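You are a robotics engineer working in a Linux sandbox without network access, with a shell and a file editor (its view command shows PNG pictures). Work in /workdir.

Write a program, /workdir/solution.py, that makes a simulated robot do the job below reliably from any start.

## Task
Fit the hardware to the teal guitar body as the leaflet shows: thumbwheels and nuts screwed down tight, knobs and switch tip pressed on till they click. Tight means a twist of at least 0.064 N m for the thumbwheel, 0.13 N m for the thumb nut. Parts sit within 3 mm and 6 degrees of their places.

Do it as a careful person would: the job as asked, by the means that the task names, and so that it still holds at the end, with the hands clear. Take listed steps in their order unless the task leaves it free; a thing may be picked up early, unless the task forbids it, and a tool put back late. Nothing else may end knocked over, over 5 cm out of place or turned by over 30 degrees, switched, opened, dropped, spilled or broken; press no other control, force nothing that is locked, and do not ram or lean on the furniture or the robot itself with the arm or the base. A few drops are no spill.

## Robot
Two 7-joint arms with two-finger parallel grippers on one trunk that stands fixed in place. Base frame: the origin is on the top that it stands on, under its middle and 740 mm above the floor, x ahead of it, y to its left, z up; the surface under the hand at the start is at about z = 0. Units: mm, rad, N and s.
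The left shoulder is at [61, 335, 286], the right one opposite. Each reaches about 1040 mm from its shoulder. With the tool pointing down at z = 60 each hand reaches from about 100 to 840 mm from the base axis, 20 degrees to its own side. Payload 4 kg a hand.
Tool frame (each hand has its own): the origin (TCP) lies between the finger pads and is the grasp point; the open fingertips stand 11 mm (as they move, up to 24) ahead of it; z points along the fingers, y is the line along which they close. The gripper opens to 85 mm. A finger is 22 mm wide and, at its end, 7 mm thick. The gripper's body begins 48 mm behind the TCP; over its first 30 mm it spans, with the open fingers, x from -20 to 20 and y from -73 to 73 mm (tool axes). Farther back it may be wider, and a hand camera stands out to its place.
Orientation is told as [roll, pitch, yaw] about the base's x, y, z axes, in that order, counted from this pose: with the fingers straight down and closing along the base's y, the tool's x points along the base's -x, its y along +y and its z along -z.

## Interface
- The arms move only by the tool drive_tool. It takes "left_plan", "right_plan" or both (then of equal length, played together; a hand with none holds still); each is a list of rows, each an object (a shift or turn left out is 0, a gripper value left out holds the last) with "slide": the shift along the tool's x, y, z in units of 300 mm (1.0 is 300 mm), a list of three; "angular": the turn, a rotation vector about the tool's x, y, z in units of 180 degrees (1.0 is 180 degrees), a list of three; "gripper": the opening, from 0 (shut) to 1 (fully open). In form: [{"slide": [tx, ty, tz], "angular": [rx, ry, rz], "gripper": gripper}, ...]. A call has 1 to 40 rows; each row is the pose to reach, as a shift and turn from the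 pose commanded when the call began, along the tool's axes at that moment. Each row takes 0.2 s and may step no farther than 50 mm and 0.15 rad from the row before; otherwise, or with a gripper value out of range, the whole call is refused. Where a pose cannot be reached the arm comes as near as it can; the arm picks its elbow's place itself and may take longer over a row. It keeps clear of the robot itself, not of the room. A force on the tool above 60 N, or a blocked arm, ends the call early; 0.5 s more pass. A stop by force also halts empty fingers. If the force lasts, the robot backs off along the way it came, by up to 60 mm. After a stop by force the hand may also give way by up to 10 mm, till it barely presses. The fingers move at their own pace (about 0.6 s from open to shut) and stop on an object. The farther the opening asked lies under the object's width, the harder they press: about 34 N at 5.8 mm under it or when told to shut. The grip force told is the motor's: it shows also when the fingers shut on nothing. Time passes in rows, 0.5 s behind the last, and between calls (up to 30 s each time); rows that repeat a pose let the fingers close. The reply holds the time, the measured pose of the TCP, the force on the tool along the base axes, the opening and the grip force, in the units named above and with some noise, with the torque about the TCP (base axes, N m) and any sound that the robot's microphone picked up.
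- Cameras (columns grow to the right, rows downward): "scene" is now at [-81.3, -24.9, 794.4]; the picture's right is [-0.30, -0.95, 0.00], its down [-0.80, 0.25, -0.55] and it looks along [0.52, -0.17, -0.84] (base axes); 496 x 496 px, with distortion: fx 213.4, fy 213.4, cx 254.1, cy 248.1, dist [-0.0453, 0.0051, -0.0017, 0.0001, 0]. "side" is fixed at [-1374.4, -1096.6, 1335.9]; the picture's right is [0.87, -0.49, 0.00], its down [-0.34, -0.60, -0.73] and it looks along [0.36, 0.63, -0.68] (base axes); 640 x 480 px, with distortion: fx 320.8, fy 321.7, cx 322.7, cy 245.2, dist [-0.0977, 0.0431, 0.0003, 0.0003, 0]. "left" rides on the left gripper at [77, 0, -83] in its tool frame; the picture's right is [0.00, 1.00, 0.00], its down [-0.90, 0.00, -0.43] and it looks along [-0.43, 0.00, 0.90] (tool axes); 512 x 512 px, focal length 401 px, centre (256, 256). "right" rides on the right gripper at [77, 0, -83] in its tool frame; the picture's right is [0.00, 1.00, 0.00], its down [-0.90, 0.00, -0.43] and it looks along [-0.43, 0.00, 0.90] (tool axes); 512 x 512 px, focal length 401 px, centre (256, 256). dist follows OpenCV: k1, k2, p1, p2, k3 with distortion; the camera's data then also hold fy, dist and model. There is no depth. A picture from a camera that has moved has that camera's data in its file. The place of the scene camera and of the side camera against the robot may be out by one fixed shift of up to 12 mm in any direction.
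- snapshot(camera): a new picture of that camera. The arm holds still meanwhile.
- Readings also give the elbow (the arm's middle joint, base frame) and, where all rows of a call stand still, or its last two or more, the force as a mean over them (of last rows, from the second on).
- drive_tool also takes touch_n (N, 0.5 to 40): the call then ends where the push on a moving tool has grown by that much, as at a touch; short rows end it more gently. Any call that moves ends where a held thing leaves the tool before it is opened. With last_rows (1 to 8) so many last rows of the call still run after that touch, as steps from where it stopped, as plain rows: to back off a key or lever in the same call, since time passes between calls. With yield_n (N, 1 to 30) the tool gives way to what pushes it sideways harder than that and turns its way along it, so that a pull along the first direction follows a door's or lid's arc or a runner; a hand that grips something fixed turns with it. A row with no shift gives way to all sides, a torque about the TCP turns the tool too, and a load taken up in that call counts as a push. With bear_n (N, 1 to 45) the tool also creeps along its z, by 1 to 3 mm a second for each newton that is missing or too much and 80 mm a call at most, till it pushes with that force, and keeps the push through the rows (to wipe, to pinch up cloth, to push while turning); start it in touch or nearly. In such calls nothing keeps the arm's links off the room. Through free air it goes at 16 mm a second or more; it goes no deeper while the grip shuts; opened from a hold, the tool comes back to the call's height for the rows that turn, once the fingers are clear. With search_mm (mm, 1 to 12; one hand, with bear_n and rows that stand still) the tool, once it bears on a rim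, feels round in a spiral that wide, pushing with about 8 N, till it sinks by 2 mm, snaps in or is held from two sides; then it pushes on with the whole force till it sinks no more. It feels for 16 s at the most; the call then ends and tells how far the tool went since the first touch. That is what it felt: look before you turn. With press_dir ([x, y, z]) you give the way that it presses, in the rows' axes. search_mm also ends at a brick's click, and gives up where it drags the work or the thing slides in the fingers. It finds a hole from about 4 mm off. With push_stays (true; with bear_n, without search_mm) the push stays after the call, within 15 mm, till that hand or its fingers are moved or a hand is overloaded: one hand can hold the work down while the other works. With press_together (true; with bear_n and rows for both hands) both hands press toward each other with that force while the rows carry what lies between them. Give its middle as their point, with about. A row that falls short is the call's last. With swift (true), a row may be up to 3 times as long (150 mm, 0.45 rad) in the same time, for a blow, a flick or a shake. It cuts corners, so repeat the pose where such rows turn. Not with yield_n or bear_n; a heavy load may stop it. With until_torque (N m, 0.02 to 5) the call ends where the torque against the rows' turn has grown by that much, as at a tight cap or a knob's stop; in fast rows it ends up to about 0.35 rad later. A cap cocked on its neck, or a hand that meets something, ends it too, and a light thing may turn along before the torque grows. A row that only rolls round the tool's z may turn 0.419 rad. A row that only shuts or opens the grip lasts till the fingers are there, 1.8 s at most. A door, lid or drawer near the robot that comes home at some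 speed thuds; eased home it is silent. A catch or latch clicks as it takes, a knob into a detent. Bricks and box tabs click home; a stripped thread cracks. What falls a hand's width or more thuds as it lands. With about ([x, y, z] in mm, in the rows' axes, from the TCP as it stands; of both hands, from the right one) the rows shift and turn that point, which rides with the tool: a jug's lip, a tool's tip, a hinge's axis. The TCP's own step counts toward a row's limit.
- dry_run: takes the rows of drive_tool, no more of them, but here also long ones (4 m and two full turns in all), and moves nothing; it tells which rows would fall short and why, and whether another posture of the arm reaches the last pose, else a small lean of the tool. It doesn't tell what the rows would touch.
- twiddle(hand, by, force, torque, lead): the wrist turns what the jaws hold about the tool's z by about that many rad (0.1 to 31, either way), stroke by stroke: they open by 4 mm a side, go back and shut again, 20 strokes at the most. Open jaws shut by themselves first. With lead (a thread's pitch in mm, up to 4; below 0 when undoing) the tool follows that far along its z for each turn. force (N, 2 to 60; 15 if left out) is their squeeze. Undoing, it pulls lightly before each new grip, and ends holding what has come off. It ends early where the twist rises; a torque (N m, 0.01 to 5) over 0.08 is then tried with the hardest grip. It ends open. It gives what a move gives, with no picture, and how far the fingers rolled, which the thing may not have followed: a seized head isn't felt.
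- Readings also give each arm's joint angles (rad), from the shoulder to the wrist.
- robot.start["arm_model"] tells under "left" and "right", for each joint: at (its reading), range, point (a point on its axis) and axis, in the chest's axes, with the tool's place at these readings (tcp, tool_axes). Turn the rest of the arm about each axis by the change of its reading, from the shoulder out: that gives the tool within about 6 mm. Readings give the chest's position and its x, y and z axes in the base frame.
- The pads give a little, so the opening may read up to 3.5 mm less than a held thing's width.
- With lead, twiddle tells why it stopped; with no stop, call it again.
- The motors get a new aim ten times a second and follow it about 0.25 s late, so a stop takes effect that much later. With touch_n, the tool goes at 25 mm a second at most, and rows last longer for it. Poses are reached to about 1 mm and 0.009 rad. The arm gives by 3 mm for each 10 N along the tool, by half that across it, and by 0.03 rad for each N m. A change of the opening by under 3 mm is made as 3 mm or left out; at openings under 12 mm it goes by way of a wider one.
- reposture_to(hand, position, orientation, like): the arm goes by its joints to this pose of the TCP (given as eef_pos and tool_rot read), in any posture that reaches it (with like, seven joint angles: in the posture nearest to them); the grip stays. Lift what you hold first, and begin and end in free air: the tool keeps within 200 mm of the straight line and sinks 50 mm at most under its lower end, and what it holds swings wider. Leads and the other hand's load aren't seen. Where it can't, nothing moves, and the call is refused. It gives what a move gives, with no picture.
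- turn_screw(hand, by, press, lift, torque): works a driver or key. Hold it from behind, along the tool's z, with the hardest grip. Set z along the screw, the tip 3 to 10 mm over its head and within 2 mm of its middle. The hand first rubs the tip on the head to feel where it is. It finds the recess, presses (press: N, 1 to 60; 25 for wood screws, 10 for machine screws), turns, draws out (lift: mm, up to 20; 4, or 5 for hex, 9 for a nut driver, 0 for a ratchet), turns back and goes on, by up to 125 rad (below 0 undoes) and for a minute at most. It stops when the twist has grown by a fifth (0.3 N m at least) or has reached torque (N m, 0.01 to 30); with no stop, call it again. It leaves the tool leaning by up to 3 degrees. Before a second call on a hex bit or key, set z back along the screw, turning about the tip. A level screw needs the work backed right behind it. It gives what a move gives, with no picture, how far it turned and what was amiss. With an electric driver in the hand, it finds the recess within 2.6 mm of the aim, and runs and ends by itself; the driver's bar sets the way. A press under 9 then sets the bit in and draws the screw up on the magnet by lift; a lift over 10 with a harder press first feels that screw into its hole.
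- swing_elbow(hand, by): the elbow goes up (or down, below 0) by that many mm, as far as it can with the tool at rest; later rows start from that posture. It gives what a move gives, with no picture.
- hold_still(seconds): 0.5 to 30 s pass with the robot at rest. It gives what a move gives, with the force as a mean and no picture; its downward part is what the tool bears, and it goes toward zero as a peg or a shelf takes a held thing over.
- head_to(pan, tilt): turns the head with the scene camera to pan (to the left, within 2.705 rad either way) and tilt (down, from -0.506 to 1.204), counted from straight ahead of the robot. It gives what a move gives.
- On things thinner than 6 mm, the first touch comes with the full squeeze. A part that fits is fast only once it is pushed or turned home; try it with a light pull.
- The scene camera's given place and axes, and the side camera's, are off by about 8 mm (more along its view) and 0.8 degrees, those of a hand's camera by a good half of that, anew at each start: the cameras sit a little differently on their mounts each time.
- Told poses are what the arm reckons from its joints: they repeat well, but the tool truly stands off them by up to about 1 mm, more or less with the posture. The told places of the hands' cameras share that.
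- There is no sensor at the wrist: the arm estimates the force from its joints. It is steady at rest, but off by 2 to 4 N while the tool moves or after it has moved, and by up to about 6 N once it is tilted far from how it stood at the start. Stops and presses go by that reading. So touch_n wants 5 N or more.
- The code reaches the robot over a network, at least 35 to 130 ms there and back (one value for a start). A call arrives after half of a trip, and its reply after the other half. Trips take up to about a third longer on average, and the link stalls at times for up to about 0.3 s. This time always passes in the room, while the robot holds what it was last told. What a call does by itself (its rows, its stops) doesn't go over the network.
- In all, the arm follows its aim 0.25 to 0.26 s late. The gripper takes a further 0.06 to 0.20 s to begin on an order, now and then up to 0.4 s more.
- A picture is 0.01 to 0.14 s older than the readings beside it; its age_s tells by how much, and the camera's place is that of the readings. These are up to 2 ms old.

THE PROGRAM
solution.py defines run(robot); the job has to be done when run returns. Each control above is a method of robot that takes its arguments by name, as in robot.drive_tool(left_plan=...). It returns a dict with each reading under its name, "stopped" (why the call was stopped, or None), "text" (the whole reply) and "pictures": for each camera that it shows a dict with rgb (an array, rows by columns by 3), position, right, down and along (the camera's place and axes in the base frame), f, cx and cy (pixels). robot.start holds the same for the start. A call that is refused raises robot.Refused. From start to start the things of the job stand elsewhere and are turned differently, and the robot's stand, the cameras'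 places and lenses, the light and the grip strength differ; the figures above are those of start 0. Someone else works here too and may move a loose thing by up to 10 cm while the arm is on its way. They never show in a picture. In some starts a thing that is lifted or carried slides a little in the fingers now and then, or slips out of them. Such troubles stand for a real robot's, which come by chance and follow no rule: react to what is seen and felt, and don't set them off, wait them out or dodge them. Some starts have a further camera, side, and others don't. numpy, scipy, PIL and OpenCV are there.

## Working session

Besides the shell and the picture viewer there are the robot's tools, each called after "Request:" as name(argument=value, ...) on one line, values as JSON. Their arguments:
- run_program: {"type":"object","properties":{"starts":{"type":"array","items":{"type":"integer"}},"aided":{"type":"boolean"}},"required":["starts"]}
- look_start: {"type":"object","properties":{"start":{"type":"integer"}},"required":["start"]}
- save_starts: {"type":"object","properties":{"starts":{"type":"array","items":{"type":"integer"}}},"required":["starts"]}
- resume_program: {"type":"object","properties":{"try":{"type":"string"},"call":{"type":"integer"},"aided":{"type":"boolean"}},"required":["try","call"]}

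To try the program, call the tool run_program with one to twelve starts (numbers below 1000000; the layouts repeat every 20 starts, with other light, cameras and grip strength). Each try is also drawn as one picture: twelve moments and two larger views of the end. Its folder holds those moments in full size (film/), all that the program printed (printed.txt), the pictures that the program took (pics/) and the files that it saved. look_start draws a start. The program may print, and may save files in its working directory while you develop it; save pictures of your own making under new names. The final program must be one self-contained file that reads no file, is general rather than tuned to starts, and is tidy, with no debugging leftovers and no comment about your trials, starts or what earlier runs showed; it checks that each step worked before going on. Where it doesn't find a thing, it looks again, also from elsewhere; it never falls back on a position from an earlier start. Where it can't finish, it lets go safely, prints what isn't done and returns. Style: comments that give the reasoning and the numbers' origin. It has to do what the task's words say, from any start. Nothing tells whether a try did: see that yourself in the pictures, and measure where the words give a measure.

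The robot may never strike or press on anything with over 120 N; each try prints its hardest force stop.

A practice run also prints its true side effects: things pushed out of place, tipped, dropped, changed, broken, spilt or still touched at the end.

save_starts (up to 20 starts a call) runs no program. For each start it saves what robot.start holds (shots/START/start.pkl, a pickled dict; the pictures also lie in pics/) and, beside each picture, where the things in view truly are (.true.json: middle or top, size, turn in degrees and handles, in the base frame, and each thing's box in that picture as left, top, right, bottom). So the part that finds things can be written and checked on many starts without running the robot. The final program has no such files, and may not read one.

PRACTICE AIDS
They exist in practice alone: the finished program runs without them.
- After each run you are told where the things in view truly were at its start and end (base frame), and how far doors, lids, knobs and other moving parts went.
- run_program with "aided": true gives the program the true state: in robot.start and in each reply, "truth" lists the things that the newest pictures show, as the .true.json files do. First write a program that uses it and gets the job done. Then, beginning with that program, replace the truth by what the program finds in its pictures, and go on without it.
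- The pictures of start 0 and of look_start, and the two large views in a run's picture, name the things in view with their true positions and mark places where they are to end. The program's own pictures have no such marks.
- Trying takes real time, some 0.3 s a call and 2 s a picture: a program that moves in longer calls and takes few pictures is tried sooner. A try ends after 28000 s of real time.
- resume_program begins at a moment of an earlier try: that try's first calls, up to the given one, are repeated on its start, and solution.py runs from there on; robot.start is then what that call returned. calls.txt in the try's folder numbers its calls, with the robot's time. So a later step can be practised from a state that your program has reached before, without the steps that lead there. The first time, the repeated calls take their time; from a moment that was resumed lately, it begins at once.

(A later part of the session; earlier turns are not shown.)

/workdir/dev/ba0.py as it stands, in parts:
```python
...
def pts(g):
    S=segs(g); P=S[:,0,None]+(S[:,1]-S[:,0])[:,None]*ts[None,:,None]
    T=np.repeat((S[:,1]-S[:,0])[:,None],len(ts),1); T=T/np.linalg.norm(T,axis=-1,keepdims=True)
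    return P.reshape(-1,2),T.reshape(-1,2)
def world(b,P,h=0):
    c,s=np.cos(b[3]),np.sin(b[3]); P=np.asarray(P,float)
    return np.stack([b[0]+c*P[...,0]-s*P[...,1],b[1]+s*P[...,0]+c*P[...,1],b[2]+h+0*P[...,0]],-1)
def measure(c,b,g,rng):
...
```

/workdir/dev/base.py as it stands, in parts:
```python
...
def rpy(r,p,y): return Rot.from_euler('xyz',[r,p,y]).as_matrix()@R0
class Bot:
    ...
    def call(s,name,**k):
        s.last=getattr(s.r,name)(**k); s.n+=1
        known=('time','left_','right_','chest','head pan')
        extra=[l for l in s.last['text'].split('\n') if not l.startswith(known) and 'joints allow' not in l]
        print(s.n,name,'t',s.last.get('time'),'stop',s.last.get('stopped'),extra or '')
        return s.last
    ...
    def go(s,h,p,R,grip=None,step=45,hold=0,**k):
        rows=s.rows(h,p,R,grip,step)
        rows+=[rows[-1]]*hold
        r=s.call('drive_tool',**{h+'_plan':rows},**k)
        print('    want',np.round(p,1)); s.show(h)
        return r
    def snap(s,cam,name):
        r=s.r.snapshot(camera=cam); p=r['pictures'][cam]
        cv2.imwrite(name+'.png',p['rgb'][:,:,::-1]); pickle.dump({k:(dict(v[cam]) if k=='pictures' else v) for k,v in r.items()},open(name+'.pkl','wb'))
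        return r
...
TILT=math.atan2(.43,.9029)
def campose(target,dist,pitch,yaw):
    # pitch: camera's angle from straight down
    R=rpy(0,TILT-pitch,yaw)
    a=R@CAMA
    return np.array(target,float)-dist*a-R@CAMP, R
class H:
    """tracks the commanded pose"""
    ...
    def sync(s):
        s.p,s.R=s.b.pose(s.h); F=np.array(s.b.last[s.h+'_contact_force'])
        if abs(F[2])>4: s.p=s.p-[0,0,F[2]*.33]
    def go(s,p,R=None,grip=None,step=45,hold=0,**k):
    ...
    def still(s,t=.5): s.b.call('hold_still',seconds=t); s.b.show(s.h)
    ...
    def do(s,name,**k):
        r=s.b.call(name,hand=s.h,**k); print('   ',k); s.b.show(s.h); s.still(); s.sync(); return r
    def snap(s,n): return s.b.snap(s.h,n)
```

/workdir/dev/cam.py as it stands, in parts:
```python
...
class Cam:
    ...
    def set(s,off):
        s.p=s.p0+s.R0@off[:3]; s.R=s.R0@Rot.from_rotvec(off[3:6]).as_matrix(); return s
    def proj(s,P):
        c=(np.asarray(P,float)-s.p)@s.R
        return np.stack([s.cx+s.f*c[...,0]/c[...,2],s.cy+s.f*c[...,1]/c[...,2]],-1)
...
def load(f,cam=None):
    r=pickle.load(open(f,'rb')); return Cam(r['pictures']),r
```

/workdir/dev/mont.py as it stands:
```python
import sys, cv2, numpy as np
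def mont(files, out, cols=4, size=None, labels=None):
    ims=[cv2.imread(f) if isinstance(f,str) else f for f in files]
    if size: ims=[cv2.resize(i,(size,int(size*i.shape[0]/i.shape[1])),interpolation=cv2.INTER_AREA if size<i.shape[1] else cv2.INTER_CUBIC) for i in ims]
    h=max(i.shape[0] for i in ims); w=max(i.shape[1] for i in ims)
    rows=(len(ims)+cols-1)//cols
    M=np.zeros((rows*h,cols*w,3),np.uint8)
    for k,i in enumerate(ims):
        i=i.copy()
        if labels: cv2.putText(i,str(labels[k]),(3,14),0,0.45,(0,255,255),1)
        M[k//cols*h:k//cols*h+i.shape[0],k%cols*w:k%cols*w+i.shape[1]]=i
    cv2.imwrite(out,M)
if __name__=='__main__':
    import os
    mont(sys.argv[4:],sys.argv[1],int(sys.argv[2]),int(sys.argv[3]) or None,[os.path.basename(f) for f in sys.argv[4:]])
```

```bash
cd /workdir; cat > dev/pp.py <<'E'
import sys,re
t=open(sys.argv[1]).read()
t=re.sub(r"stop (stopped in row \d+)[^\n]*?: (the [a-z]+)[^\n]*",r"\1 \2",t)
t=t.replace('drive_tool ','').replace('stop None','').replace('hold_still','HS')
t=re.sub(r"\n\s+"," ",t); t=re.sub(r" +"," ",t).replace(', ',',')
print(t)
E
python3 dev/pp.py runs/006_start0/printed.txt | head -60 | cut -c1-260
```

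```text
1 t 16.8 turn 1.0 {'bear_n': 5} [311.6,-47.1,78.6] [0.001,0.002,-1.002] F [-1.2,3.5,4.0] M [-0.23,-0.08,0.03] w 18.4 33.9 [0.555,0.747,-0.665,1.778,0.606,0.834,2.628]
2 HS t 17.9 [311.6,-47.1,78.6] [0.001,0.003,-1.002] F [-1.1,3.5,4.3] M [-0.24,-0.07,0.03] w 18.4 33.7 [0.555,0.747,-0.667,1.778,0.604,0.834,2.628]
3 t 19.5 [311.6,-47.1,78.6] [0.0,0.002,-1.0] F [-0.7,1.0,-0.6] M [-0.23,-0.12,0.03] w 27.2 0.1 [0.553,0.747,-0.667,1.78,0.604,0.833,2.628]
4 t 24.2 turn -5.2 {} [312.0,-47.8,76.3] [0.002,0.003,-2.079] F [-1.1,0.6,-1.3] M [-0.15,-0.25,-0.06] w 27.2 0.0 [1.616,0.855,1.04,1.824,-0.874,1.005,-1.269]
5 t 25.4 [311.6,-47.5,76.0] [0.002,0.004,-2.082] F [-1.4,0.9,-1.1] M [-0.07,-0.21,-0.02] w 18.4 34.2 [1.614,0.853,1.037,1.824,-0.873,1.004,-1.267]
6 HS t 26.5 [311.7,-47.4,76.0] [0.002,0.004,-2.081] F [-2.1,1.6,-1.1] M [-0.11,-0.24,-0.01] w 18.4 33.4 [1.616,0.853,1.037,1.826,-0.874,1.002,-1.265]
7 t 34.9 turn 5.2 {'bear_n': 4} [311.8,-47.2,75.0] [0.0,0.005,-0.995] F [-1.8,3.4,4.3] M [-0.06,-0.01,0.02] w 17.6 34.0 [0.649,0.709,-0.504,1.782,0.463,0.778,2.745]
8 HS t 36.0 [311.8,-47.2,75.0] [0.0,0.005,-0.995] F [-1.8,3.4,4.3] M [-0.05,-0.01,0.02] w 17.6 34.0 [0.651,0.709,-0.504,1.782,0.463,0.778,2.745]
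9 t 37.7 [311.9,-47.1,75.0] [-0.002,0.005,-0.995] F [-0.4,0.6,0.0] M [-0.11,-0.06,0.0] w 26.8 0.0 [0.649,0.707,-0.506,1.782,0.463,0.777,2.745]
10 t 43.2 turn -5.2 {} [311.5,-47.4,73.0] [0.0,-0.002,-2.086] F [2.1,-0.3,-1.1] M [0.04,0.16,0.02] w 26.8 0.0 [1.67,0.942,1.18,1.833,-0.995,1.105,-1.162]
11 t 44.9 [312.1,-46.7,72.8] [0.0,-0.002,-2.086] F [2.2,2.6,-0.7] M [-0.02,0.0,-0.03] w 18.8 33.9 [1.669,0.941,1.18,1.833,-0.993,1.103,-1.162]
12 HS t 46.0 [312.1,-46.7,72.7] [0.002,0.0,-2.084] F [2.2,2.6,-0.7] M [-0.01,0.03,-0.02] w 18.8 33.6 [1.669,0.942,1.18,1.833,-0.993,1.103,-1.162]
13 t 54.4 turn 5.2 {'bear_n': 4} [311.4,-46.6,72.0] [0.0,0.0,-0.998] F [-0.6,3.7,5.1] M [-0.03,-0.12,-0.04] w 18.8 33.8 [0.749,0.677,-0.347,1.796,0.326,0.726,2.868]
14 HS t 55.5 [311.4,-46.6,71.9] [0.0,0.0,-0.998] F [-0.7,3.9,5.5] M [-0.04,-0.11,-0.03] w 18.8 34.3 [0.749,0.677,-0.347,1.796,0.326,0.726,2.868]
15 t 56.9 [311.5,-46.6,72.0] [0.0,0.0,-0.998] F [-0.2,0.8,1.6] M [-0.02,-0.15,-0.05] w 27.6 0.1 [0.747,0.677,-0.349,1.796,0.328,0.726,2.868]
16 t 61.7 turn -5.2 {} [311.5,-47.5,70.4] [0.003,0.002,-2.077] F [0.3,0.5,-0.4] M [0.01,0.02,-0.07] w 27.6 0.0 [1.696,0.995,1.25,1.834,-1.049,1.159,-1.134]
17 t 62.6 [311.3,-47.8,70.1] [0.001,0.002,-2.079] F [1.2,-0.1,1.2] M [0.08,0.05,-0.06] w 18.4 33.8 [1.696,0.995,1.248,1.833,-1.047,1.159,-1.133]
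18 HS t 63.7 [311.3,-47.8,70.1] [0.001,0.002,-2.079] F [1.6,-0.3,1.3] M [0.09,0.06,-0.07] w 18.4 33.6 [1.696,0.995,1.248,1.833,-1.047,1.159,-1.133]
19 t 72.1 turn 5.2 {'bear_n': 4} [311.6,-46.6,70.0] [0.0,0.002,-0.997] F [0.8,2.9,4.0] M [-0.02,-0.06,0.12] w 17.6 34.1 [0.805,0.668,-0.264,1.798,0.25,0.71,2.934]
20 HS t 73.2 [311.6,-46.6,70.0] [0.0,0.002,-0.997] F [0.8,2.9,4.0] M [-0.03,-0.07,0.09] w 17.6 34.1 [0.803,0.668,-0.264,1.798,0.25,0.71,2.936]
21 t 74.6 [311.6,-46.6,69.9] [0.0,0.002,-0.998] F [0.4,0.3,-0.1] M [-0.04,-0.02,-0.01] w 27.6 0.0 [0.803,0.668,-0.264,1.798,0.25,0.709,2.936]
22 t 79.5 turn -5.2 {} [311.2,-47.0,69.5] [0.0,-0.002,-2.079] F [1.1,1.9,4.4] M [-0.04,0.17,-0.02] w 27.6 0.2 [1.688,0.983,1.23,1.834,-1.038,1.145,-1.138]
23 t 81.4 [311.3,-47.5,70.0] [0.0,0.0,-2.08] F [1.7,1.9,5.7] M [-0.05,0.11,-0.01] w 18.8 28.3 [1.688,0.983,1.229,1.833,-1.037,1.147,-1.138]
24 HS t 82.5 [311.3,-47.5,70.0] [0.0,0.0,-2.08] F [1.8,1.9,5.7] M [-0.05,0.13,0.0] w 18.8 28.6 [1.688,0.983,1.229,1.833,-1.037,1.147,-1.138]
25 t 90.9 turn 5.2 {'bear_n': 4} [312.0,-47.7,70.3] [0.0,-0.002,-0.999] F [2.2,1.1,2.8] M [0.18,0.23,0.12] w 18.8 28.2 [0.789,0.67,-0.284,1.798,0.271,0.709,2.918]
26 HS t 92.0 [312.0,-47.7,70.3] [0.0,-0.002,-0.999] F [2.2,1.2,3.0] M [0.18,0.22,0.1] w 18.8 28.3 [0.789,0.67,-0.284,1.798,0.271,0.71,2.916]
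27 t 93.4 [311.9,-47.6,70.1] [0.0,-0.002,-0.999] F [1.5,-0.4,-1.8] M [0.12,0.18,0.01] w 27.6 0.0 [0.789,0.67,-0.284,1.798,0.271,0.709,2.916]
28 t 98.2 turn -5.2 {} [312.0,-46.7,69.6] [0.0,0.002,-2.077] F [0.7,2.9,5.9] M [0.16,0.07,-0.1] w 28.1 0.9 [1.682,0.974,1.215,1.834,-1.026,1.131,-1.148]
29 t 99.4 [311.8,-47.2,70.1] [0.0,0.003,-2.08] F [0.2,1.4,6.9] M [0.15,0.13,-0.07] w 18.4 33.8 [1.684,0.974,1.215,1.831,-1.023,1.133,-1.148]
30 HS t 100.5 [311.8,-47.2,70.1] [0.0,0.003,-2.08] F [0.2,1.5,6.8] M [0.14,0.1,-0.08] w 18.4 33.6 [1.684,0.974,1.215,1.831,-1.023,1.133,-1.148]
31 t 108.9 turn 5.2 {'bear_n': 4} [311.6,-46.7,70.1] [0.0,0.0,-0.995] F [0.5,3.1,4.0] M [0.0,-0.05,0.09] w 17.6 33.9 [0.778,0.674,-0.302,1.798,0.288,0.716,2.899]
32 HS t 110.0 [311.6,-46.7,70.1] [0.0,0.0,-0.995] F [0.6,2.8,3.5] M [0.02,-0.06,0.09] w 17.6 33.7 [0.778,0.674,-0.304,1.798,0.288,0.716,2.899]
33 t 111.4 [311.2,-46.4,69.9] [0.0,0.0,-0.996] F [0.0,-0.3,-1.0] M [0.07,-0.02,-0.02] w 27.6 0.2 [0.778,0.674,-0.304,1.798,0.288,0.714,2.899]
34 t 116.2 turn -5.2 {} [310.5,-47.4,69.8] [0.0,0.0,-2.082] F [-1.5,2.6,1.4] M [-0.09,-0.34,-0.01] w 27.6 0.0 [1.679,0.963,1.201,1.836,-1.018,1.121,-1.15]
35 t 117.6 [311.2,-47.9,70.2] [0.0,0.0,-2.077] F [-0.8,1.3,3.5] M [-0.04,-0.23,0.02] w 18.8 33.9 [1.679,0.963,1.201,1.833,-1.018,1.122,-1.157]
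36 HS t 118.7 [311.2,-47.9,70.2] [0.0,0.0,-2.077] F [-0.8,1.4,3.6] M [-0.04,-0.23,0.02] w 18.8 33.6 [1.679,0.963,1.201,1.833,-1.018,1.122,-1.157]
37 t 127.1 turn 5.2 {'bear_n': 4} [311.8,-47.8,70.1] [0.0,0.0,-0.993] F [2.4,1.9,3.6] M [0.03,0.12,0.13] w 18.8 33.7 [0.768,0.677,-0.318,1.794,0.302,0.717,2.885]
38 HS t 128.2 [311.8,-47.8,70.1] [0.0,0.0,-0.995] F [2.7,1.8,3.4] M [0.06,0.15,0.12] w 18.8 33.3 [0.77,0.677,-0.318,1.794,0.302,0.717,2.885]
39 t 129.9 [311.8,-47.8,70.1] [0.0,0.0,-0.995] F [0.2,0.1,-0.4] M [-0.04,-0.07,-0.08] w 27.6 0.1 [0.768,0.677,-0.318,1.794,0.302,0.719,2.887]
40 t 134.7 turn -5.2 {} [312.2,-46.9,69.5] [0.002,0.002,-2.079] F [1.0,1.0,4.4] M [0.27,0.23,-0.02] w 28.1 1.2 [1.721,1.066,1.346,1.836,-1.117,1.248,-1.08]
41 t 135.9 [311.8,-47.2,70.0] [0.0,0.002,-2.075] F [0.5,3.6,4.8] M [-0.08,0.23,-0.01] w 18.4 33.8 [1.721,1.066,1.347,1.833,-1.115,1.251,-1.087]
42 HS t 137.0 [311.8,-47.2,70.0] [0.0,0.002,-2.073] F [0.5,3.6,4.9] M [-0.09,0.22,0.01] w 18.4 34.1 [1.721,1.066,1.347,1.833,-1.115,1.251,-1.087]
43 t 138.6 stopped in row 3 the torque turn 5.2 {'bear_n': 4,'until_torque': 0.15} [311.8,-47.2,70.0] [0.0,0.0,-2.496] F [1.5,0.4,-0.1] M [0.05,0.09,0.01] w 18.4 33.7 [1.696,1.004,1.26,1.834,-1.058,1.173,-0.705]
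44 HS t 139.7 [311.8,-47.2,70.0] [0.0,0.0,-2.496] F [1.7,0.3,-0.9] M [0.03,0.11,0.08] w 18.4 33.3 [1.696,1.004,1.26,1.834,-1.058,1.171,-0.705]
45 t 140.8 [311.9,-47.3,70.5] [0.0,0.0,-2.504] F [-0.5,0.2,0.2] M [0.04,-0.11,-0.01] w 27.2 0.1 [1.695,1.002,1.258,1.833,-1.056,1.171,-0.698]
46 t 145.6 ['left hand out of reach,approached as far as the arm can: row 7 (row 7: joint 7 at its end (1 is at the shoulder); short by 0.0 mm and 0.227 rad)'] turn -5.2 {} [311.4,-46.8,70.1] [0.002,-0.002,0.061] F [2.0,-0.1,0.1] M [0.09,0.22,-0.02] w 27.2 0.1
47 t 146.6 [311.4,-47.1,70.5] [0.0,-0.002,0.061] F [2.1,-1.6,0.3] M [0.09,0.22,-0.03] w 18.8 34.0 [1.7,1.6,1.963,1.836,-1.494,1.955,-3.058]
48 HS t 147.6 [311.4,-47.1,70.5] [0.0,-0.002,0.061] F [2.1,-1.9,0.4] M [0.08,0.2,-0.04] w 18.8 33.2 [1.7,1.6,1.963,1.836,-1.494,1.955,-3.058]
49 t 151.4 stopped in row 8 the torque turn 5.2 {'bear_n': 4,'until_torque': 0.15} [311.7,-46.8,70.3] [0.0,0.0,-1.382] F [0.4,-0.7,0.3] M [0.06,0.0,-0.06] w 18.8 33.2 [1.726,1.504,1.85,1.836,-1.429,1.822,-1.623]
50 HS t 152.5 [311.7,-46.8,70.3] [0.0,0.0,-1.38] F [-0.1,-0.4,0.1] M [0.09,-0.09,-0.05] w 18.8 34.0 [1.726,1.504,1.85,1.836,-1.429,1.822,-1.623]
51 t 153.8 [311.8,-46.8,70.4] [0.0,0.0,-1.38] F [1.2,1.0,0.2] M [-0.04,0.08,0.02] w 27.6 0.0 [1.726,1.504,1.85,1.836,-1.429,1.822,-1.623]
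52 t 156.1 ['left hand out of reach,approached as far as the arm can: row 4 (row 4: joint 7 at its end (1 is at the shoulder); short by 0.0 mm and 0.157 rad)'] turn -5.2 {} [311.6,-46.3,69.6] [0.0,-0.002,0.065] F [1.3,-0.6,0.8] M [0.07,0.12,0.04] w 27.6 0.3 [1
53 t 157.2 [311.7,-47.0,70.1] [-0.002,-0.002,0.063] F [1.7,-2.4,1.2] M [-0.06,0.11,0.07] w 18.8 34.0 [1.709,1.571,1.929,1.836,-1.475,1.915,-3.06]
54 HS t 158.3 [311.7,-47.0,70.1] [-0.002,0.0,0.063] F [1.8,-2.4,1.2] M [-0.06,0.16,0.05] w 18.8 33.7 [1.707,1.571,1.927,1.836,-1.475,1.915,-3.06]
55 t 163.1 stopped in row 12 the torque turn 5.2 {'bear_n': 4,'until_torque': 0.15} [311.8,-46.9,69.9] [0.0,0.0,-2.143] F [0.8,0.9,0.6] M [-0.24,-0.08,-0.02] w 18.8 33.7 [1.745,1.401,1.735,1.836,-1.363,1.682,-0.883]
56 HS t 164.2 [311.8,-47.0,69.9] [0.0,0.0,-2.141] F [0.9,1.7,0.4] M [-0.2,-0.01,-0.03] w 18.8 34.0 [1.745,1.401,1.735,1.836,-1.363,1.682,-0.885]
57 t 165.5 [311.8,-46.9,69.9] [0.0,0.0,-2.141] F [-0.1,1.9,0.8] M [-0.24,-0.15,0.03] w 27.6 0.0 [1.745,1.401,1.735,1.836,-1.363,1.682,-0.885]
58 t 169.0 ['left hand out of reach,approached as far as the arm can: row 6 (row 6: joint 7 at its end (1 is at the shoulder); short by 0.0 mm and 0.192 rad)'] turn -5.2 {} [311.8,-46.8,69.6] [0.0,0.0,0.064] F [-0.1,-0.3,-1.0] M [0.03,-0.06,0.08] w 27.6 0.1 [1
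59 t 170.0 [311.8,-47.0,70.0] [0.0,0.0,0.064] F [0.0,-1.0,0.1] M [0.04,-0.05,0.04] w 18.0 33.4 [1.689,1.623,1.991,1.834,-1.511,1.99,-3.058]
60 HS t 171.1 [311.8,-47.0,70.0] [-0.002,0.0,0.064] F [0.1,-1.3,0.2] M [0.02,-0.05,0.02] w 18.0 34.1 [1.689,1.625,1.991,1.836,-1.511,1.99,-3.058]
```

```bash
cd /workdir; cat > dev/ex5.py <<'E'
def run(robot):
    b=Bot(robot); L=H(b,'left'); D=rpy(0,0,0)
    def tr():
        print('   TRUTH',[(t['centre'],t['yaw'],t['foot_top_z']) for t in b.last.get('truth',[]) if t['name']=='thumbwheel' and t['centre'][2]>30])
    L.snap('a')
    L.go(L.p,rpy(0,0,1.6),hold=2); tr()
    L.go(L.p-[0,0,6],step=1,touch_n=5); tr()
    for i in range(8):
        r=L.do('twiddle',by=6.28,lead=1.0,torque=.1,force=25); L.snap(f's{i}'); tr()
E
cat dev/base.py dev/ex5.py > solution.py
```

```text
(no output)
```

Request:
resume_program(try="runs/005_start0", call=13, aided=true)

```text
start 0: the program ran to its end; ended at 253 s after 28 calls; force stops 0; side effects: none; picture: runs/007_start0/film.png
truly, at the start (base frame, mm): tailpiece spacer middle [461.0, 319.0, 6.0], turned -39.0 degrees; guitar bridge middle [140.0, 172.0, 7.0], turned 22.0 degrees; tailpiece middle [505.0, 156.0, 8.0], turned -102.0 degrees; neck pickup middle [247.0, -450.0, 13.0], turned 56.0 degrees; pickup ring middle [276.0, -547.0, 6.0], turned -90.0 degrees; bridge pickup middle [363.0, -374.0, 13.0], turned -17.0 degrees; pickup ring middle [425.0, -483.0, 6.0], turned 90.0 degrees; pickguard middle [540.0, -419.0, 14.0], turned -88.0 degrees; switch ring middle [543.0, -520.0, 14.0], turned -88.0 degrees; thumbwheel middle [352.0, 159.0, 6.0], turned -35.0 degrees; thumbwheel middle [357.0, 286.0, 6.0], turned 158.0 degrees; thumb nut middle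 [252.0, 211.0, 8.0], turned -153.0 degrees; thumb nut middle [402.0, 160.0, 8.0], turned -138.0 degrees; volume knob middle [236.0, 141.0, 10.0], turned 156.0 degrees; volume knob middle [561.0, 224.0, 8.0], turned 147.0 degrees; tone knob middle [67.0, 224.0, 8.0], turned 11.0 degrees
truly, at the end (base frame, mm): guitar bridge middle [140.0, 172.0, 7.0], turned 22.0 degrees; tailpiece middle [505.0, 156.0, 8.0], turned -102.0 degrees; neck pickup middle [247.0, -450.0, 13.0], turned 56.0 degrees; pickup ring middle [276.0, -547.0, 6.0], turned -90.0 degrees; bridge pickup middle [363.0, -374.0, 13.0], turned -17.0 degrees; pickup ring middle [425.0, -483.0, 6.0], turned 90.0 degrees; pickguard middle [540.0, -419.0, 14.0], turned -88.0 degrees; switch ring middle [543.0, -520.0, 14.0], turned -88.0 degrees; thumbwheel middle [312.0, -47.0, 52.0], turned 64.0 degrees; thumb nut middle [252.0, 211.0, 8.0], turned -153.0 degrees; volume knob middle [236.0, 141.0, 10.0], turned 156.0 degrees; volume knob middle [561.0, 224.0, 8.0], turned 147.0 degrees; tone knob middle [67.0, 224.0, 8.0], turned 11.0 degrees; tone knob middle [436.0, 221.0, 10.0], turned 92.0 degrees; guitar body middle [349.0, -99.0, 39.0], turned -90.0 degrees; leaflet middle [626.0, -100.0, 133.0], turned -90.0 degrees
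0.01, -0.009, 1.472] F [0.2, 0.8, 0.0] M [-0.01, -0.01, -0.05] w 27.6 0.0 [0.785, 0.663, -0.309, 1.791, 0.304, 0.735, 0.41]
   TRUTH [([312.0, -47.0, 55.0], 62.0, [51.0, 59.0])]
12 twiddle t 166.0 stop None ['fingers rolled: 6.283', 'strokes: 4']
    {'by': 6.28, 'lead': 1.0, 'torque': 0.1, 'force': 25}
       [311.3, -47.7, 76.2] [-0.009, -0.014, 1.468] F [0.5, 0.8, -0.7] M [-0.14, -0.03, -0.1] w 27.6 0.0 [0.768, 0.67, -0.335, 1.785, 0.328, 0.747, 0.393]
13 hold_still t 167.1 stop None 
       [311.3, -47.7, 76.1] [-0.009, -0.014, 1.468] F [0.6, 0.8, -0.7] M [-0.14, -0.01, -0.1] w 27.6 0.0 [0.768, 0.67, -0.335, 1.785, 0.328, 0.747, 0.393]
   TRUTH [([312.0, -47.0, 54.0], 62.0, [50.0, 58.0])]
14 twiddle t 199.0 stop None ['fingers rolled: 6.283', 'strokes: 4']
    {'by': 6.28, 'lead': 1.0, 'torque': 0.1, 'force': 25}
       [311.1, -47.7, 75.3] [-0.009, -0.017, 1.476] F [-0.6, -0.5, 0.2] M [0.18, -0.19, -0.03] w 27.6 0.2 [0.766, 0.675, -0.344, 1.782, 0.342, 0.752, 0.372]
15 hold_still t 200.1 stop None 
       [311.1, -47.7, 75.3] [-0.009, -0.017, 1.476] F [-0.7, -0.3, 0.3] M [0.15, -0.18, -0.03] w 27.6 0.0 [0.766, 0.675, -0.344, 1.782, 0.342, 0.752, 0.372]
   TRUTH [([312.0, -47.0, 53.0], 62.0, [49.0, 57.0])]
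16 twiddle t 239.2 stop the twist at the wrist rose to the torque asked for ['fingers rolled: 6.109', 'strokes: 5', 'stopped: the twist at the wrist rose to the torque asked for']
    {'by': 6.28, 'lead': 1.0, 'torque': 0.1, 'force': 25}
       [311.1, -48.0, 75.2] [-0.009, -0.026, 1.56] F [-0.3, -0.5, -2.2] M [0.1, -0.11, 0.05] w 27.6 0.1 [0.78, 0.677, -0.328, 1.773, 0.328, 0.764, 0.298]
17 hold_still t 240.3 stop None 
       [311.1, -48.0, 75.2] [-0.009, -0.026, 1.56] F [-0.2, -0.5, -2.2] M [0.1, -0.09, 0.05] w 27.6 0.1 [0.78, 0.677, -0.328, 1.773, 0.328, 0.764, 0.298]
   TRUTH [([312.0, -47.0, 52.0], 66.0, [48.0, 56.0])]
18 twiddle t 251.6 stop the twist at the wrist rose to the torque asked for ['fingers rolled: 0.017', 'strokes: 2', 'stopped: the twist at the wrist rose to the torque asked for']
    {'by': 6.28, 'lead': 1.0, 'torque': 0.1, 'force': 25}
       [311.0, -48.1, 75.3] [-0.01, -0.026, 1.502] F [-0.1, 0.3, 0.0] M [-0.02, -0.07, -0.07] w 27.6 0.0 [0.773, 0.679, -0.342, 1.775, 0.344, 0.764, 0.339]
19 hold_still t 252.7 stop None 
       [311.0, -48.1, 75.3] [-0.01, -0.026, 1.505] F [-0.1, 0.3, 0.0] M [-0.02, -0.07, -0.07] w 27.6 0.0 [0.773, 0.679, -0.342, 1.775, 0.344, 0.764, 0.339]
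   TRUTH [([312.0, -47.0, 52.0], 64.0, [48.0, 56.0])]
```

```bash
cd /workdir; python3 dev/pp.py $(ls -d runs/* | tail -1)/printed.txt | head -60 | cut -c1-460
```

```text
1 t 18.2 want [311.2 -47.1 80.8] [311.5,-47.9,80.7] [-0.002,0.002,1.595] F [-0.2,-0.5,1.0] M [0.06,-0.02,-0.08] w 18.4 33.5 [1.014,0.625,0.051,1.799,-0.045,0.717,0.606] TRUTH [([312.0,-48.0,59.0],61.0,[55.0,63.0])]
2 t 20.0 stopped in row 6 the force want [311.2 -47.1 74.8] {'touch_n': 5} [311.8,-47.5,78.7] [0.002,0.001,1.59] F [0.0,0.7,1.2] M [-0.15,-0.01,-0.21] w 18.0 33.7 [1.009,0.628,0.045,1.799,-0.045,0.714,0.613]
3 HS t 21.1 [311.7,-47.5,78.7] [-0.002,0.007,1.599] F [0.6,0.2,0.3] M [-0.13,0.07,-0.34] w 18.0 33.7 [1.012,0.625,0.049,1.806,-0.045,0.703,0.606] TRUTH [([312.0,-47.0,57.0],65.0,[53.0,61.0])]
4 twiddle t 32.5 stop the twist at the wrist rose to the torque asked for ['fingers rolled: 0.157','strokes: 2','stopped: the twist at the wrist rose to the torque asked for'] {'by': 6.28,'lead': 1.0,'torque': 0.1,'force': 25} [311.6,-47.8,78.6] [-0.003,-0.002,1.468] F [-1.0,-0.3,-0.4] M [0.06,-0.13,-0.04] w 28.1 0.0 [0.99,0.628,0.009,1.799,-0.002,0.71,0.693]
5 HS t 33.6 [311.6,-47.8,78.6] [-0.003,-0.002,1.468] F [-0.9,-0.3,-0.5] M [0.05,-0.12,-0.03] w 28.1 0.1 [0.99,0.628,0.009,1.799,-0.002,0.71,0.693] TRUTH [([312.0,-47.0,57.0],59.0,[53.0,61.0])]
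6 twiddle t 66.0 ['fingers rolled: 6.283','strokes: 4'] {'by': 6.28,'lead': 1.0,'torque': 0.1,'force': 25} [311.7,-46.9,78.0] [-0.007,-0.007,1.473] F [-0.3,0.8,-0.4] M [-0.17,0.03,-0.05] w 27.6 0.0 [0.874,0.641,-0.166,1.794,0.166,0.719,0.538]
7 HS t 67.1 [311.7,-46.8,78.0] [-0.007,-0.007,1.473] F [-0.3,0.8,-0.4] M [-0.17,0.03,-0.05] w 27.6 0.0 [0.874,0.641,-0.166,1.794,0.166,0.719,0.538] TRUTH [([312.0,-47.0,56.0],62.0,[52.0,60.0])]
8 twiddle t 99.6 ['fingers rolled: 6.283','strokes: 4'] {'by': 6.28,'lead': 1.0,'torque': 0.1,'force': 25} [311.4,-47.4,77.1] [-0.01,-0.009,1.47] F [1.4,0.4,-1.4] M [0.0,0.08,-0.07] w 27.6 0.1 [0.815,0.654,-0.26,1.792,0.258,0.728,0.454]
9 HS t 100.7 [311.4,-47.4,77.1] [-0.01,-0.009,1.47] F [1.5,0.5,-1.6] M [-0.03,0.09,-0.07] w 27.6 0.0 [0.815,0.654,-0.26,1.792,0.258,0.728,0.454] TRUTH [([312.0,-47.0,55.0],62.0,[51.0,59.0])]
10 twiddle t 132.8 ['fingers rolled: 6.283','strokes: 4'] {'by': 6.28,'lead': 1.0,'torque': 0.1,'force': 25} [311.3,-47.7,76.4] [-0.01,-0.009,1.472] F [0.1,0.8,0.0] M [-0.02,-0.01,-0.05] w 27.6 0.1 [0.785,0.663,-0.309,1.791,0.304,0.735,0.41]
11 HS t 133.9 [311.3,-47.7,76.4] [-0.01,-0.009,1.472] F [0.2,0.8,0.0] M [-0.01,-0.01,-0.05] w 27.6 0.0 [0.785,0.663,-0.309,1.791,0.304,0.735,0.41] TRUTH [([312.0,-47.0,55.0],62.0,[51.0,59.0])]
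12 twiddle t 166.0 ['fingers rolled: 6.283','strokes: 4'] {'by': 6.28,'lead': 1.0,'torque': 0.1,'force': 25} [311.3,-47.7,76.2] [-0.009,-0.014,1.468] F [0.5,0.8,-0.7] M [-0.14,-0.03,-0.1] w 27.6 0.0 [0.768,0.67,-0.335,1.785,0.328,0.747,0.393]
13 HS t 167.1 [311.3,-47.7,76.1] [-0.009,-0.014,1.468] F [0.6,0.8,-0.7] M [-0.14,-0.01,-0.1] w 27.6 0.0 [0.768,0.67,-0.335,1.785,0.328,0.747,0.393] TRUTH [([312.0,-47.0,54.0],62.0,[50.0,58.0])]
14 twiddle t 199.0 ['fingers rolled: 6.283','strokes: 4'] {'by': 6.28,'lead': 1.0,'torque': 0.1,'force': 25} [311.1,-47.7,75.3] [-0.009,-0.017,1.476] F [-0.6,-0.5,0.2] M [0.18,-0.19,-0.03] w 27.6 0.2 [0.766,0.675,-0.344,1.782,0.342,0.752,0.372]
15 HS t 200.1 [311.1,-47.7,75.3] [-0.009,-0.017,1.476] F [-0.7,-0.3,0.3] M [0.15,-0.18,-0.03] w 27.6 0.0 [0.766,0.675,-0.344,1.782,0.342,0.752,0.372] TRUTH [([312.0,-47.0,53.0],62.0,[49.0,57.0])]
16 twiddle t 239.2 stop the twist at the wrist rose to the torque asked for ['fingers rolled: 6.109','strokes: 5','stopped: the twist at the wrist rose to the torque asked for'] {'by': 6.28,'lead': 1.0,'torque': 0.1,'force': 25} [311.1,-48.0,75.2] [-0.009,-0.026,1.56] F [-0.3,-0.5,-2.2] M [0.1,-0.11,0.05] w 27.6 0.1 [0.78,0.677,-0.328,1.773,0.328,0.764,0.298]
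17 HS t 240.3 [311.1,-48.0,75.2] [-0.009,-0.026,1.56] F [-0.2,-0.5,-2.2] M [0.1,-0.09,0.05] w 27.6 0.1 [0.78,0.677,-0.328,1.773,0.328,0.764,0.298] TRUTH [([312.0,-47.0,52.0],66.0,[48.0,56.0])]
18 twiddle t 251.6 stop the twist at the wrist rose to the torque asked for ['fingers rolled: 0.017','strokes: 2','stopped: the twist at the wrist rose to the torque asked for'] {'by': 6.28,'lead': 1.0,'torque': 0.1,'force': 25} [311.0,-48.1,75.3] [-0.01,-0.026,1.502] F [-0.1,0.3,0.0] M [-0.02,-0.07,-0.07] w 27.6 0.0 [0.773,0.679,-0.342,1.775,0.344,0.764,0.339]
19 HS t 252.7 [311.0,-48.1,75.3] [-0.01,-0.026,1.505] F [-0.1,0.3,0.0] M [-0.02,-0.07,-0.07] w 27.6 0.0 [0.773,0.679,-0.342,1.775,0.344,0.764,0.339] TRUTH [([312.0,-47.0,52.0],64.0,[48.0,56.0])]
```

```bash
cd /workdir; cat > dev/ex6.py <<'E'
def run(robot):
    b=Bot(robot); L=H(b,'left'); R=H(b,'right'); D=rpy(0,0,0)
    L.go([350,300,300],D)
    k=0
    for tgt,yaw,pitch,dist in (([349,-160,46],0,TILT,220),([349,-160,46],-1.2,TILT,220),([349,-160,46],-2.6,TILT,220),([349,-160,46],-1.3,0,260),([349,-160,46],-2.6,.9,260),([349,-160,46],0,.1,360),([349,-100,46],-1.3,0,460)):
        p,Rr=campose(tgt,dist,pitch,yaw); R.go(p,Rr,hold=4); R.snap(f'B{k}'); k+=1
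    k=0
    for tgt,yaw,pitch,dist in (([540,-440,14],-1.3,0,220),([540,-430,14],0,.1,200),([540,-440,14],0,1.0,200),([540,-440,14],-1.5,1.0,200),([540,-520,14],-1.5,.8,170),([425,-483,6],-1,0,200),([363,-374,13],-1,0,200),([247,-450,13],-1,0.1,220)):
        p,Rr=campose(tgt,dist,pitch,yaw); p[2]=max(p[2],85); R.go([p[0],p[1],150],Rr); R.go(p,Rr,hold=4); R.snap(f'P{k}'); k+=1;  R.go([p[0],p[1],150],Rr)
    R.go([400,-300,200],rpy(0,0,-1))
    L.go([380,130,200],D,grip=48)
    p,Rr=campose([380,130,260],330,1.35,math.pi/2-2*math.pi*0)
    R.go([380,-200,260],rpy(0,0,.0))
    r=b.call('reposture_to',hand='right',position=list(p),orientation=[0,TILT-1.35,math.pi/2]); R.still(); R.sync()
    R.snap('G0')
    L.go([380,130,200],rpy(0,0,math.pi/2),grip=48,hold=3); R.snap('G1')
    L.go([380,130,200],rpy(0,0,math.pi/2),grip=19,hold=3); R.snap('G2')
    L.go([380,20,290],rpy(0,0,math.pi/2),grip=48,hold=3); R.snap('G3')
E
cat dev/base.py dev/ex6.py > solution.py
```

```text
(no output)
```

Request:
run_program(starts=[0])

```text
start 0: the program ran to its end; ended at 95 s after 59 calls; force stops 0; side effects: none; picture: runs/008_start0/film.png
truly, at the start (base frame, mm): tailpiece spacer middle [461.0, 319.0, 6.0], turned -39.0 degrees; guitar bridge middle [140.0, 172.0, 7.0], turned 22.0 degrees; tailpiece middle [505.0, 156.0, 8.0], turned -102.0 degrees; neck pickup middle [247.0, -450.0, 13.0], turned 56.0 degrees; pickup ring middle [276.0, -547.0, 6.0], turned -90.0 degrees; bridge pickup middle [363.0, -374.0, 13.0], turned -17.0 degrees; pickup ring middle [425.0, -483.0, 6.0], turned 90.0 degrees; pickguard middle [540.0, -419.0, 14.0], turned -88.0 degrees; switch ring middle [543.0, -520.0, 14.0], turned -88.0 degrees; thumbwheel middle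 [352.0, 159.0, 6.0], turned -35.0 degrees; thumbwheel middle [357.0, 286.0, 6.0], turned 158.0 degrees; thumb nut middle [252.0, 211.0, 8.0], turned -153.0 degrees; thumb nut middle [402.0, 160.0, 8.0], turned -138.0 degrees; volume knob middle [236.0, 141.0, 10.0], turned 156.0 degrees; volume knob middle [561.0, 224.0, 8.0], turned 147.0 degrees; tone knob middle [67.0, 224.0, 8.0], turned 11.0 degrees
truly, at the end (base frame, mm): tailpiece spacer middle [461.0, 319.0, 6.0], turned -39.0 degrees; tailpiece spacer middle [205.0, 312.0, 6.0], turned -163.0 degrees; guitar bridge middle [140.0, 172.0, 7.0], turned 22.0 degrees; tailpiece middle [505.0, 156.0, 8.0], turned -102.0 degrees; neck pickup middle [247.0, -450.0, 13.0], turned 56.0 degrees; pickup ring middle [276.0, -547.0, 6.0], turned -90.0 degrees; bridge pickup middle [363.0, -374.0, 13.0], turned -17.0 degrees; pickup ring middle [425.0, -483.0, 6.0], turned 90.0 degrees; pickguard middle [540.0, -419.0, 14.0], turned -88.0 degrees; thumbwheel middle [352.0, 159.0, 6.0], turned -35.0 degrees; thumbwheel middle [357.0, 286.0, 6.0], turned 158.0 degrees; thumb nut middle [252.0, 211.0, 8.0], turned -153.0 degrees; thumb nut middle [402.0, 160.0, 8.0], turned -138.0 degrees; volume knob middle [236.0, 141.0, 10.0], turned 156.0 degrees; volume knob middle [561.0, 224.0, 8.0], turned 147.0 degrees; tone knob middle [67.0, 224.0, 8.0], turned 11.0 degrees
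 0.443, -0.999] F [-0.5, 0.2, -0.9] M [0.33, -0.02, 0.09] w 85.2 0.1 [-1.148, 1.079, -1.302, 1.841, 0.67, 1.26, 1.756]
29 drive_tool t 65.4 stop None 
    want [ 381.3 -402.5  150. ] 
       [381.5, -402.8, 150.7] [0.0, 0.442, -0.999] F [-0.7, -0.5, -1.9] M [0.31, 0.06, -0.06] w 85.2 0.1 [-1.171, 1.009, -1.367, 1.798, 0.592, 1.344, 1.773]
30 drive_tool t 66.8 stop None 
    want [ 259.1 -468.9  150. ] 
       [259.0, -468.3, 150.2] [0.003, 0.346, -0.998] F [1.7, 0.2, 0.0] M [0.27, 0.33, 0.2] w 85.2 0.0 [-1.607, 0.927, -1.503, 2.08, 0.665, 1.316, 1.899]
31 drive_tool t 68.3 stop None 
    want [ 259.1 -468.9  127.8] 
       [259.0, -468.9, 128.2] [-0.002, 0.348, -0.998] F [0.0, 0.3, 0.5] M [0.07, 0.18, 0.13] w 85.2 0.1 [-1.58, 0.958, -1.449, 2.105, 0.714, 1.271, 1.88]
32 drive_tool t 69.2 stop None 
    want [ 259.1 -468.9  150. ] 
       [259.2, -468.6, 150.4] [0.0, 0.346, -0.998] F [0.8, -0.9, -1.4] M [0.36, 0.14, 0.25] w 85.2 0.0 [-1.604, 0.923, -1.497, 2.079, 0.663, 1.314, 1.899]
33 drive_tool t 71.2 stop None 
    want [ 400. -300.  200.] 
       [400.5, -299.6, 200.7] [-0.004, 0.001, -1.004] F [1.1, -0.1, 0.9] M [-0.02, 0.32, 0.14] w 85.2 0.1 [-0.845, 0.597, -1.379, 1.965, 0.649, 1.145, 1.337]
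34 drive_tool t 73.5 stop None 
    want [380. 130. 200.] 
       [379.7, 130.4, 199.9] [0.0, 0.0, 0.0] F [-0.6, 0.0, 0.6] M [-0.02, -0.15, -0.09] w 48.4 0.0 [0.171, 0.332, -0.494, 1.88, 0.187, 0.976, 2.393]
35 drive_tool t 75.7 stop None 
    want [ 380. -200.  260.] 
       [379.5, -199.6, 259.9] [0.004, 0.002, -0.002] F [2.3, 0.5, -0.3] M [-0.08, 0.3, -0.02] w 85.2 0.0 [-0.613, 0.693, -1.649, 1.836, 0.698, 1.414, 1.951]
36 reposture_to t 85.3 stop None 
37 hold_still t 86.4 stop None 
       [380.3, -79.0, 341.5] [0.0, -0.9, 1.574] F [0.6, -0.8, 0.2] M [0.23, 0.14, 0.16] w 85.2 0.0 [0.065, 0.133, 0.047, 2.007, -0.993, 1.222, -1.112]
38 drive_tool t 90.8 stop None 
    want [380. 130. 200.] 
       [379.9, 130.7, 200.2] [0.003, 0.0, 1.567] F [-0.7, 0.6, -0.7] M [-0.06, -0.14, -0.02] w 48.4 0.1 [0.408, 0.298, -0.183, 1.883, 0.063, 0.969, 0.956]
39 drive_tool t 92.7 stop None 
    want [380. 130. 200.] 
       [379.8, 129.8, 200.2] [0.003, 0.0, 1.567] F [-0.4, 1.5, -0.6] M [-0.2, -0.1, -0.01] w 19.2 0.2 [0.41, 0.298, -0.183, 1.883, 0.063, 0.969, 0.953]
40 drive_tool t 94.8 stop None 
    want [380.  20. 290.] 
       [379.6, 20.0, 289.8] [0.002, 0.002, 1.571] F [-0.5, 0.3, 0.4] M [-0.02, -0.15, -0.11] w 48.4 0.1 [0.632, 0.354, -0.19, 1.487, 0.066, 1.307, 0.744]
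```

```bash
cd /workdir/runs/008_start0; python3 ../../dev/mont.py ../../dev/v/a.png 4 440 G?.png P0.png P2.png P3.png P4.png
```

```text
(no output)
```

View /workdir/dev/v/a.png

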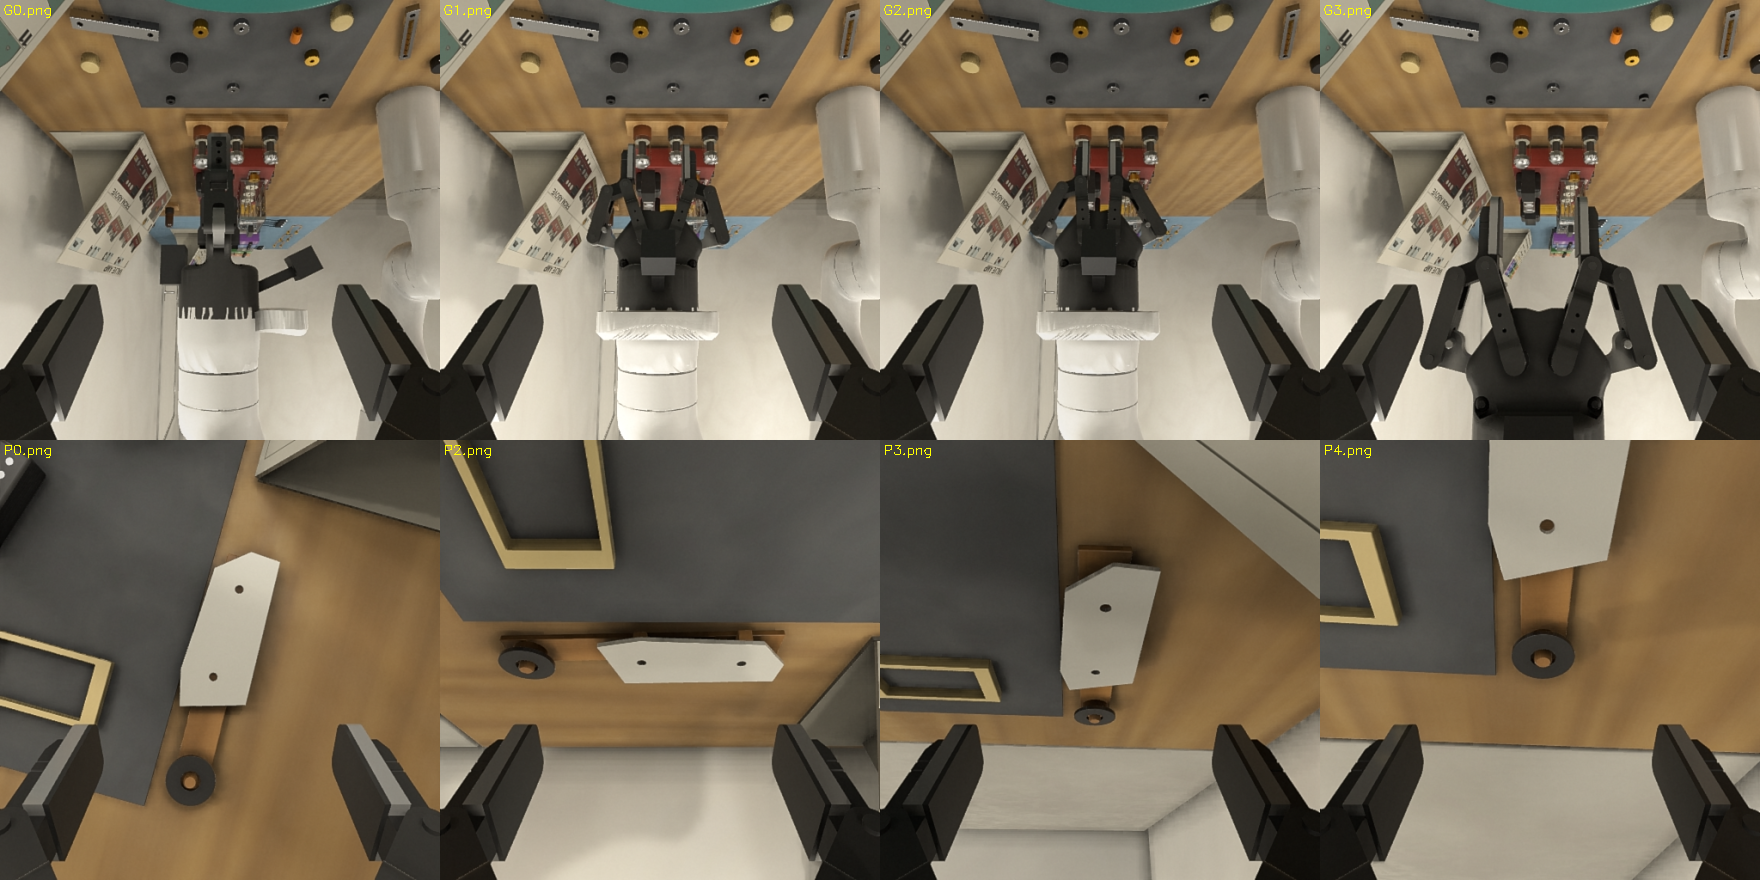

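```bash
cd /workdir; cat > dev/ba1.py <<'E'
import sys; sys.path.insert(0,'dev')
from ba0 import *
cams=[load(f'runs/008_start0/B{k}.pkl')[0] for k in range(7)]
x0=np.load('dev/ba0.npy'); g=x0[10:15]; x=np.r_[np.zeros(6),x0[6:10]]
for rng in (25,12,6,3,2):
    M=[measure(c.set(x[:6]),x[6:10],g,rng) for c in cams]
    def res(x):
        P,T=pts(g); W=world(x[6:10],P)
        return np.concatenate([((c.set(x[:6]).proj(W[i])-uv)*n).sum(1) for c,(i,uv,n) in zip(cams,M)])
    o=least_squares(res,x,loss='cauchy',f_scale=rng/4,x_scale='jac'); x=o.x
print(len(o.fun),np.median(np.abs(o.fun)),np.round(x[:3],2),np.round(np.degrees(x[3:6]),2),np.round(x[6:9],2),np.degrees(x[9]).round(2))
np.save('dev/ba1.npy',x)
def tile(f,O,U,V,hw,hh,res,gam=.6):
    c,_=load(f'runs/008_start0/{f}.pkl'); c.set(x[:6])
    A,B=np.meshgrid(np.arange(-hw,hw,res),np.arange(hh,-hh,-res))
    q=c.proj(np.array(O)+A[...,None]*np.array(U)+B[...,None]*np.array(V)).astype(np.float32)
    t=cv2.remap(c.rgb,q[...,0],q[...,1],cv2.INTER_CUBIC)[:,:,::-1].copy(); t=(255*(t/255.)**gam).astype(np.uint8); o=t.copy()
    for a in range(-int(hw)//10*10,int(hw)+1,10): cv2.line(o,(int((a+hw)/res),0),(int((a+hw)/res),2000),(0,255,255) if a%50 else (0,0,255),1)
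    for a in range(-int(hh)//10*10,int(hh)+1,10): cv2.line(o,(0,int((hh-a)/res)),(2000,int((hh-a)/res)),(0,255,255) if a%50 else (0,0,255),1)
    return cv2.addWeighted(t,.7,o,.3,0)
T=[tile('G0',[380,130,250],[1,0,0],[0,0,1],110,110,.4),tile('G3',[380,20-11,290],[1,0,0],[0,0,1],55,55,.2),tile('P0',[540,-440,15],[0,-1,0],[1,0,0],110,110,.4,.8)]
mont(T,'dev/v/a.png',3)
E
python3 dev/ba1.py
```

```text
1149 0.12371158417386523 [ 0.59 -1.19 -7.59] [ 0.12  0.18 -0.14] [348.89 -88.4   46.04] -89.85
```

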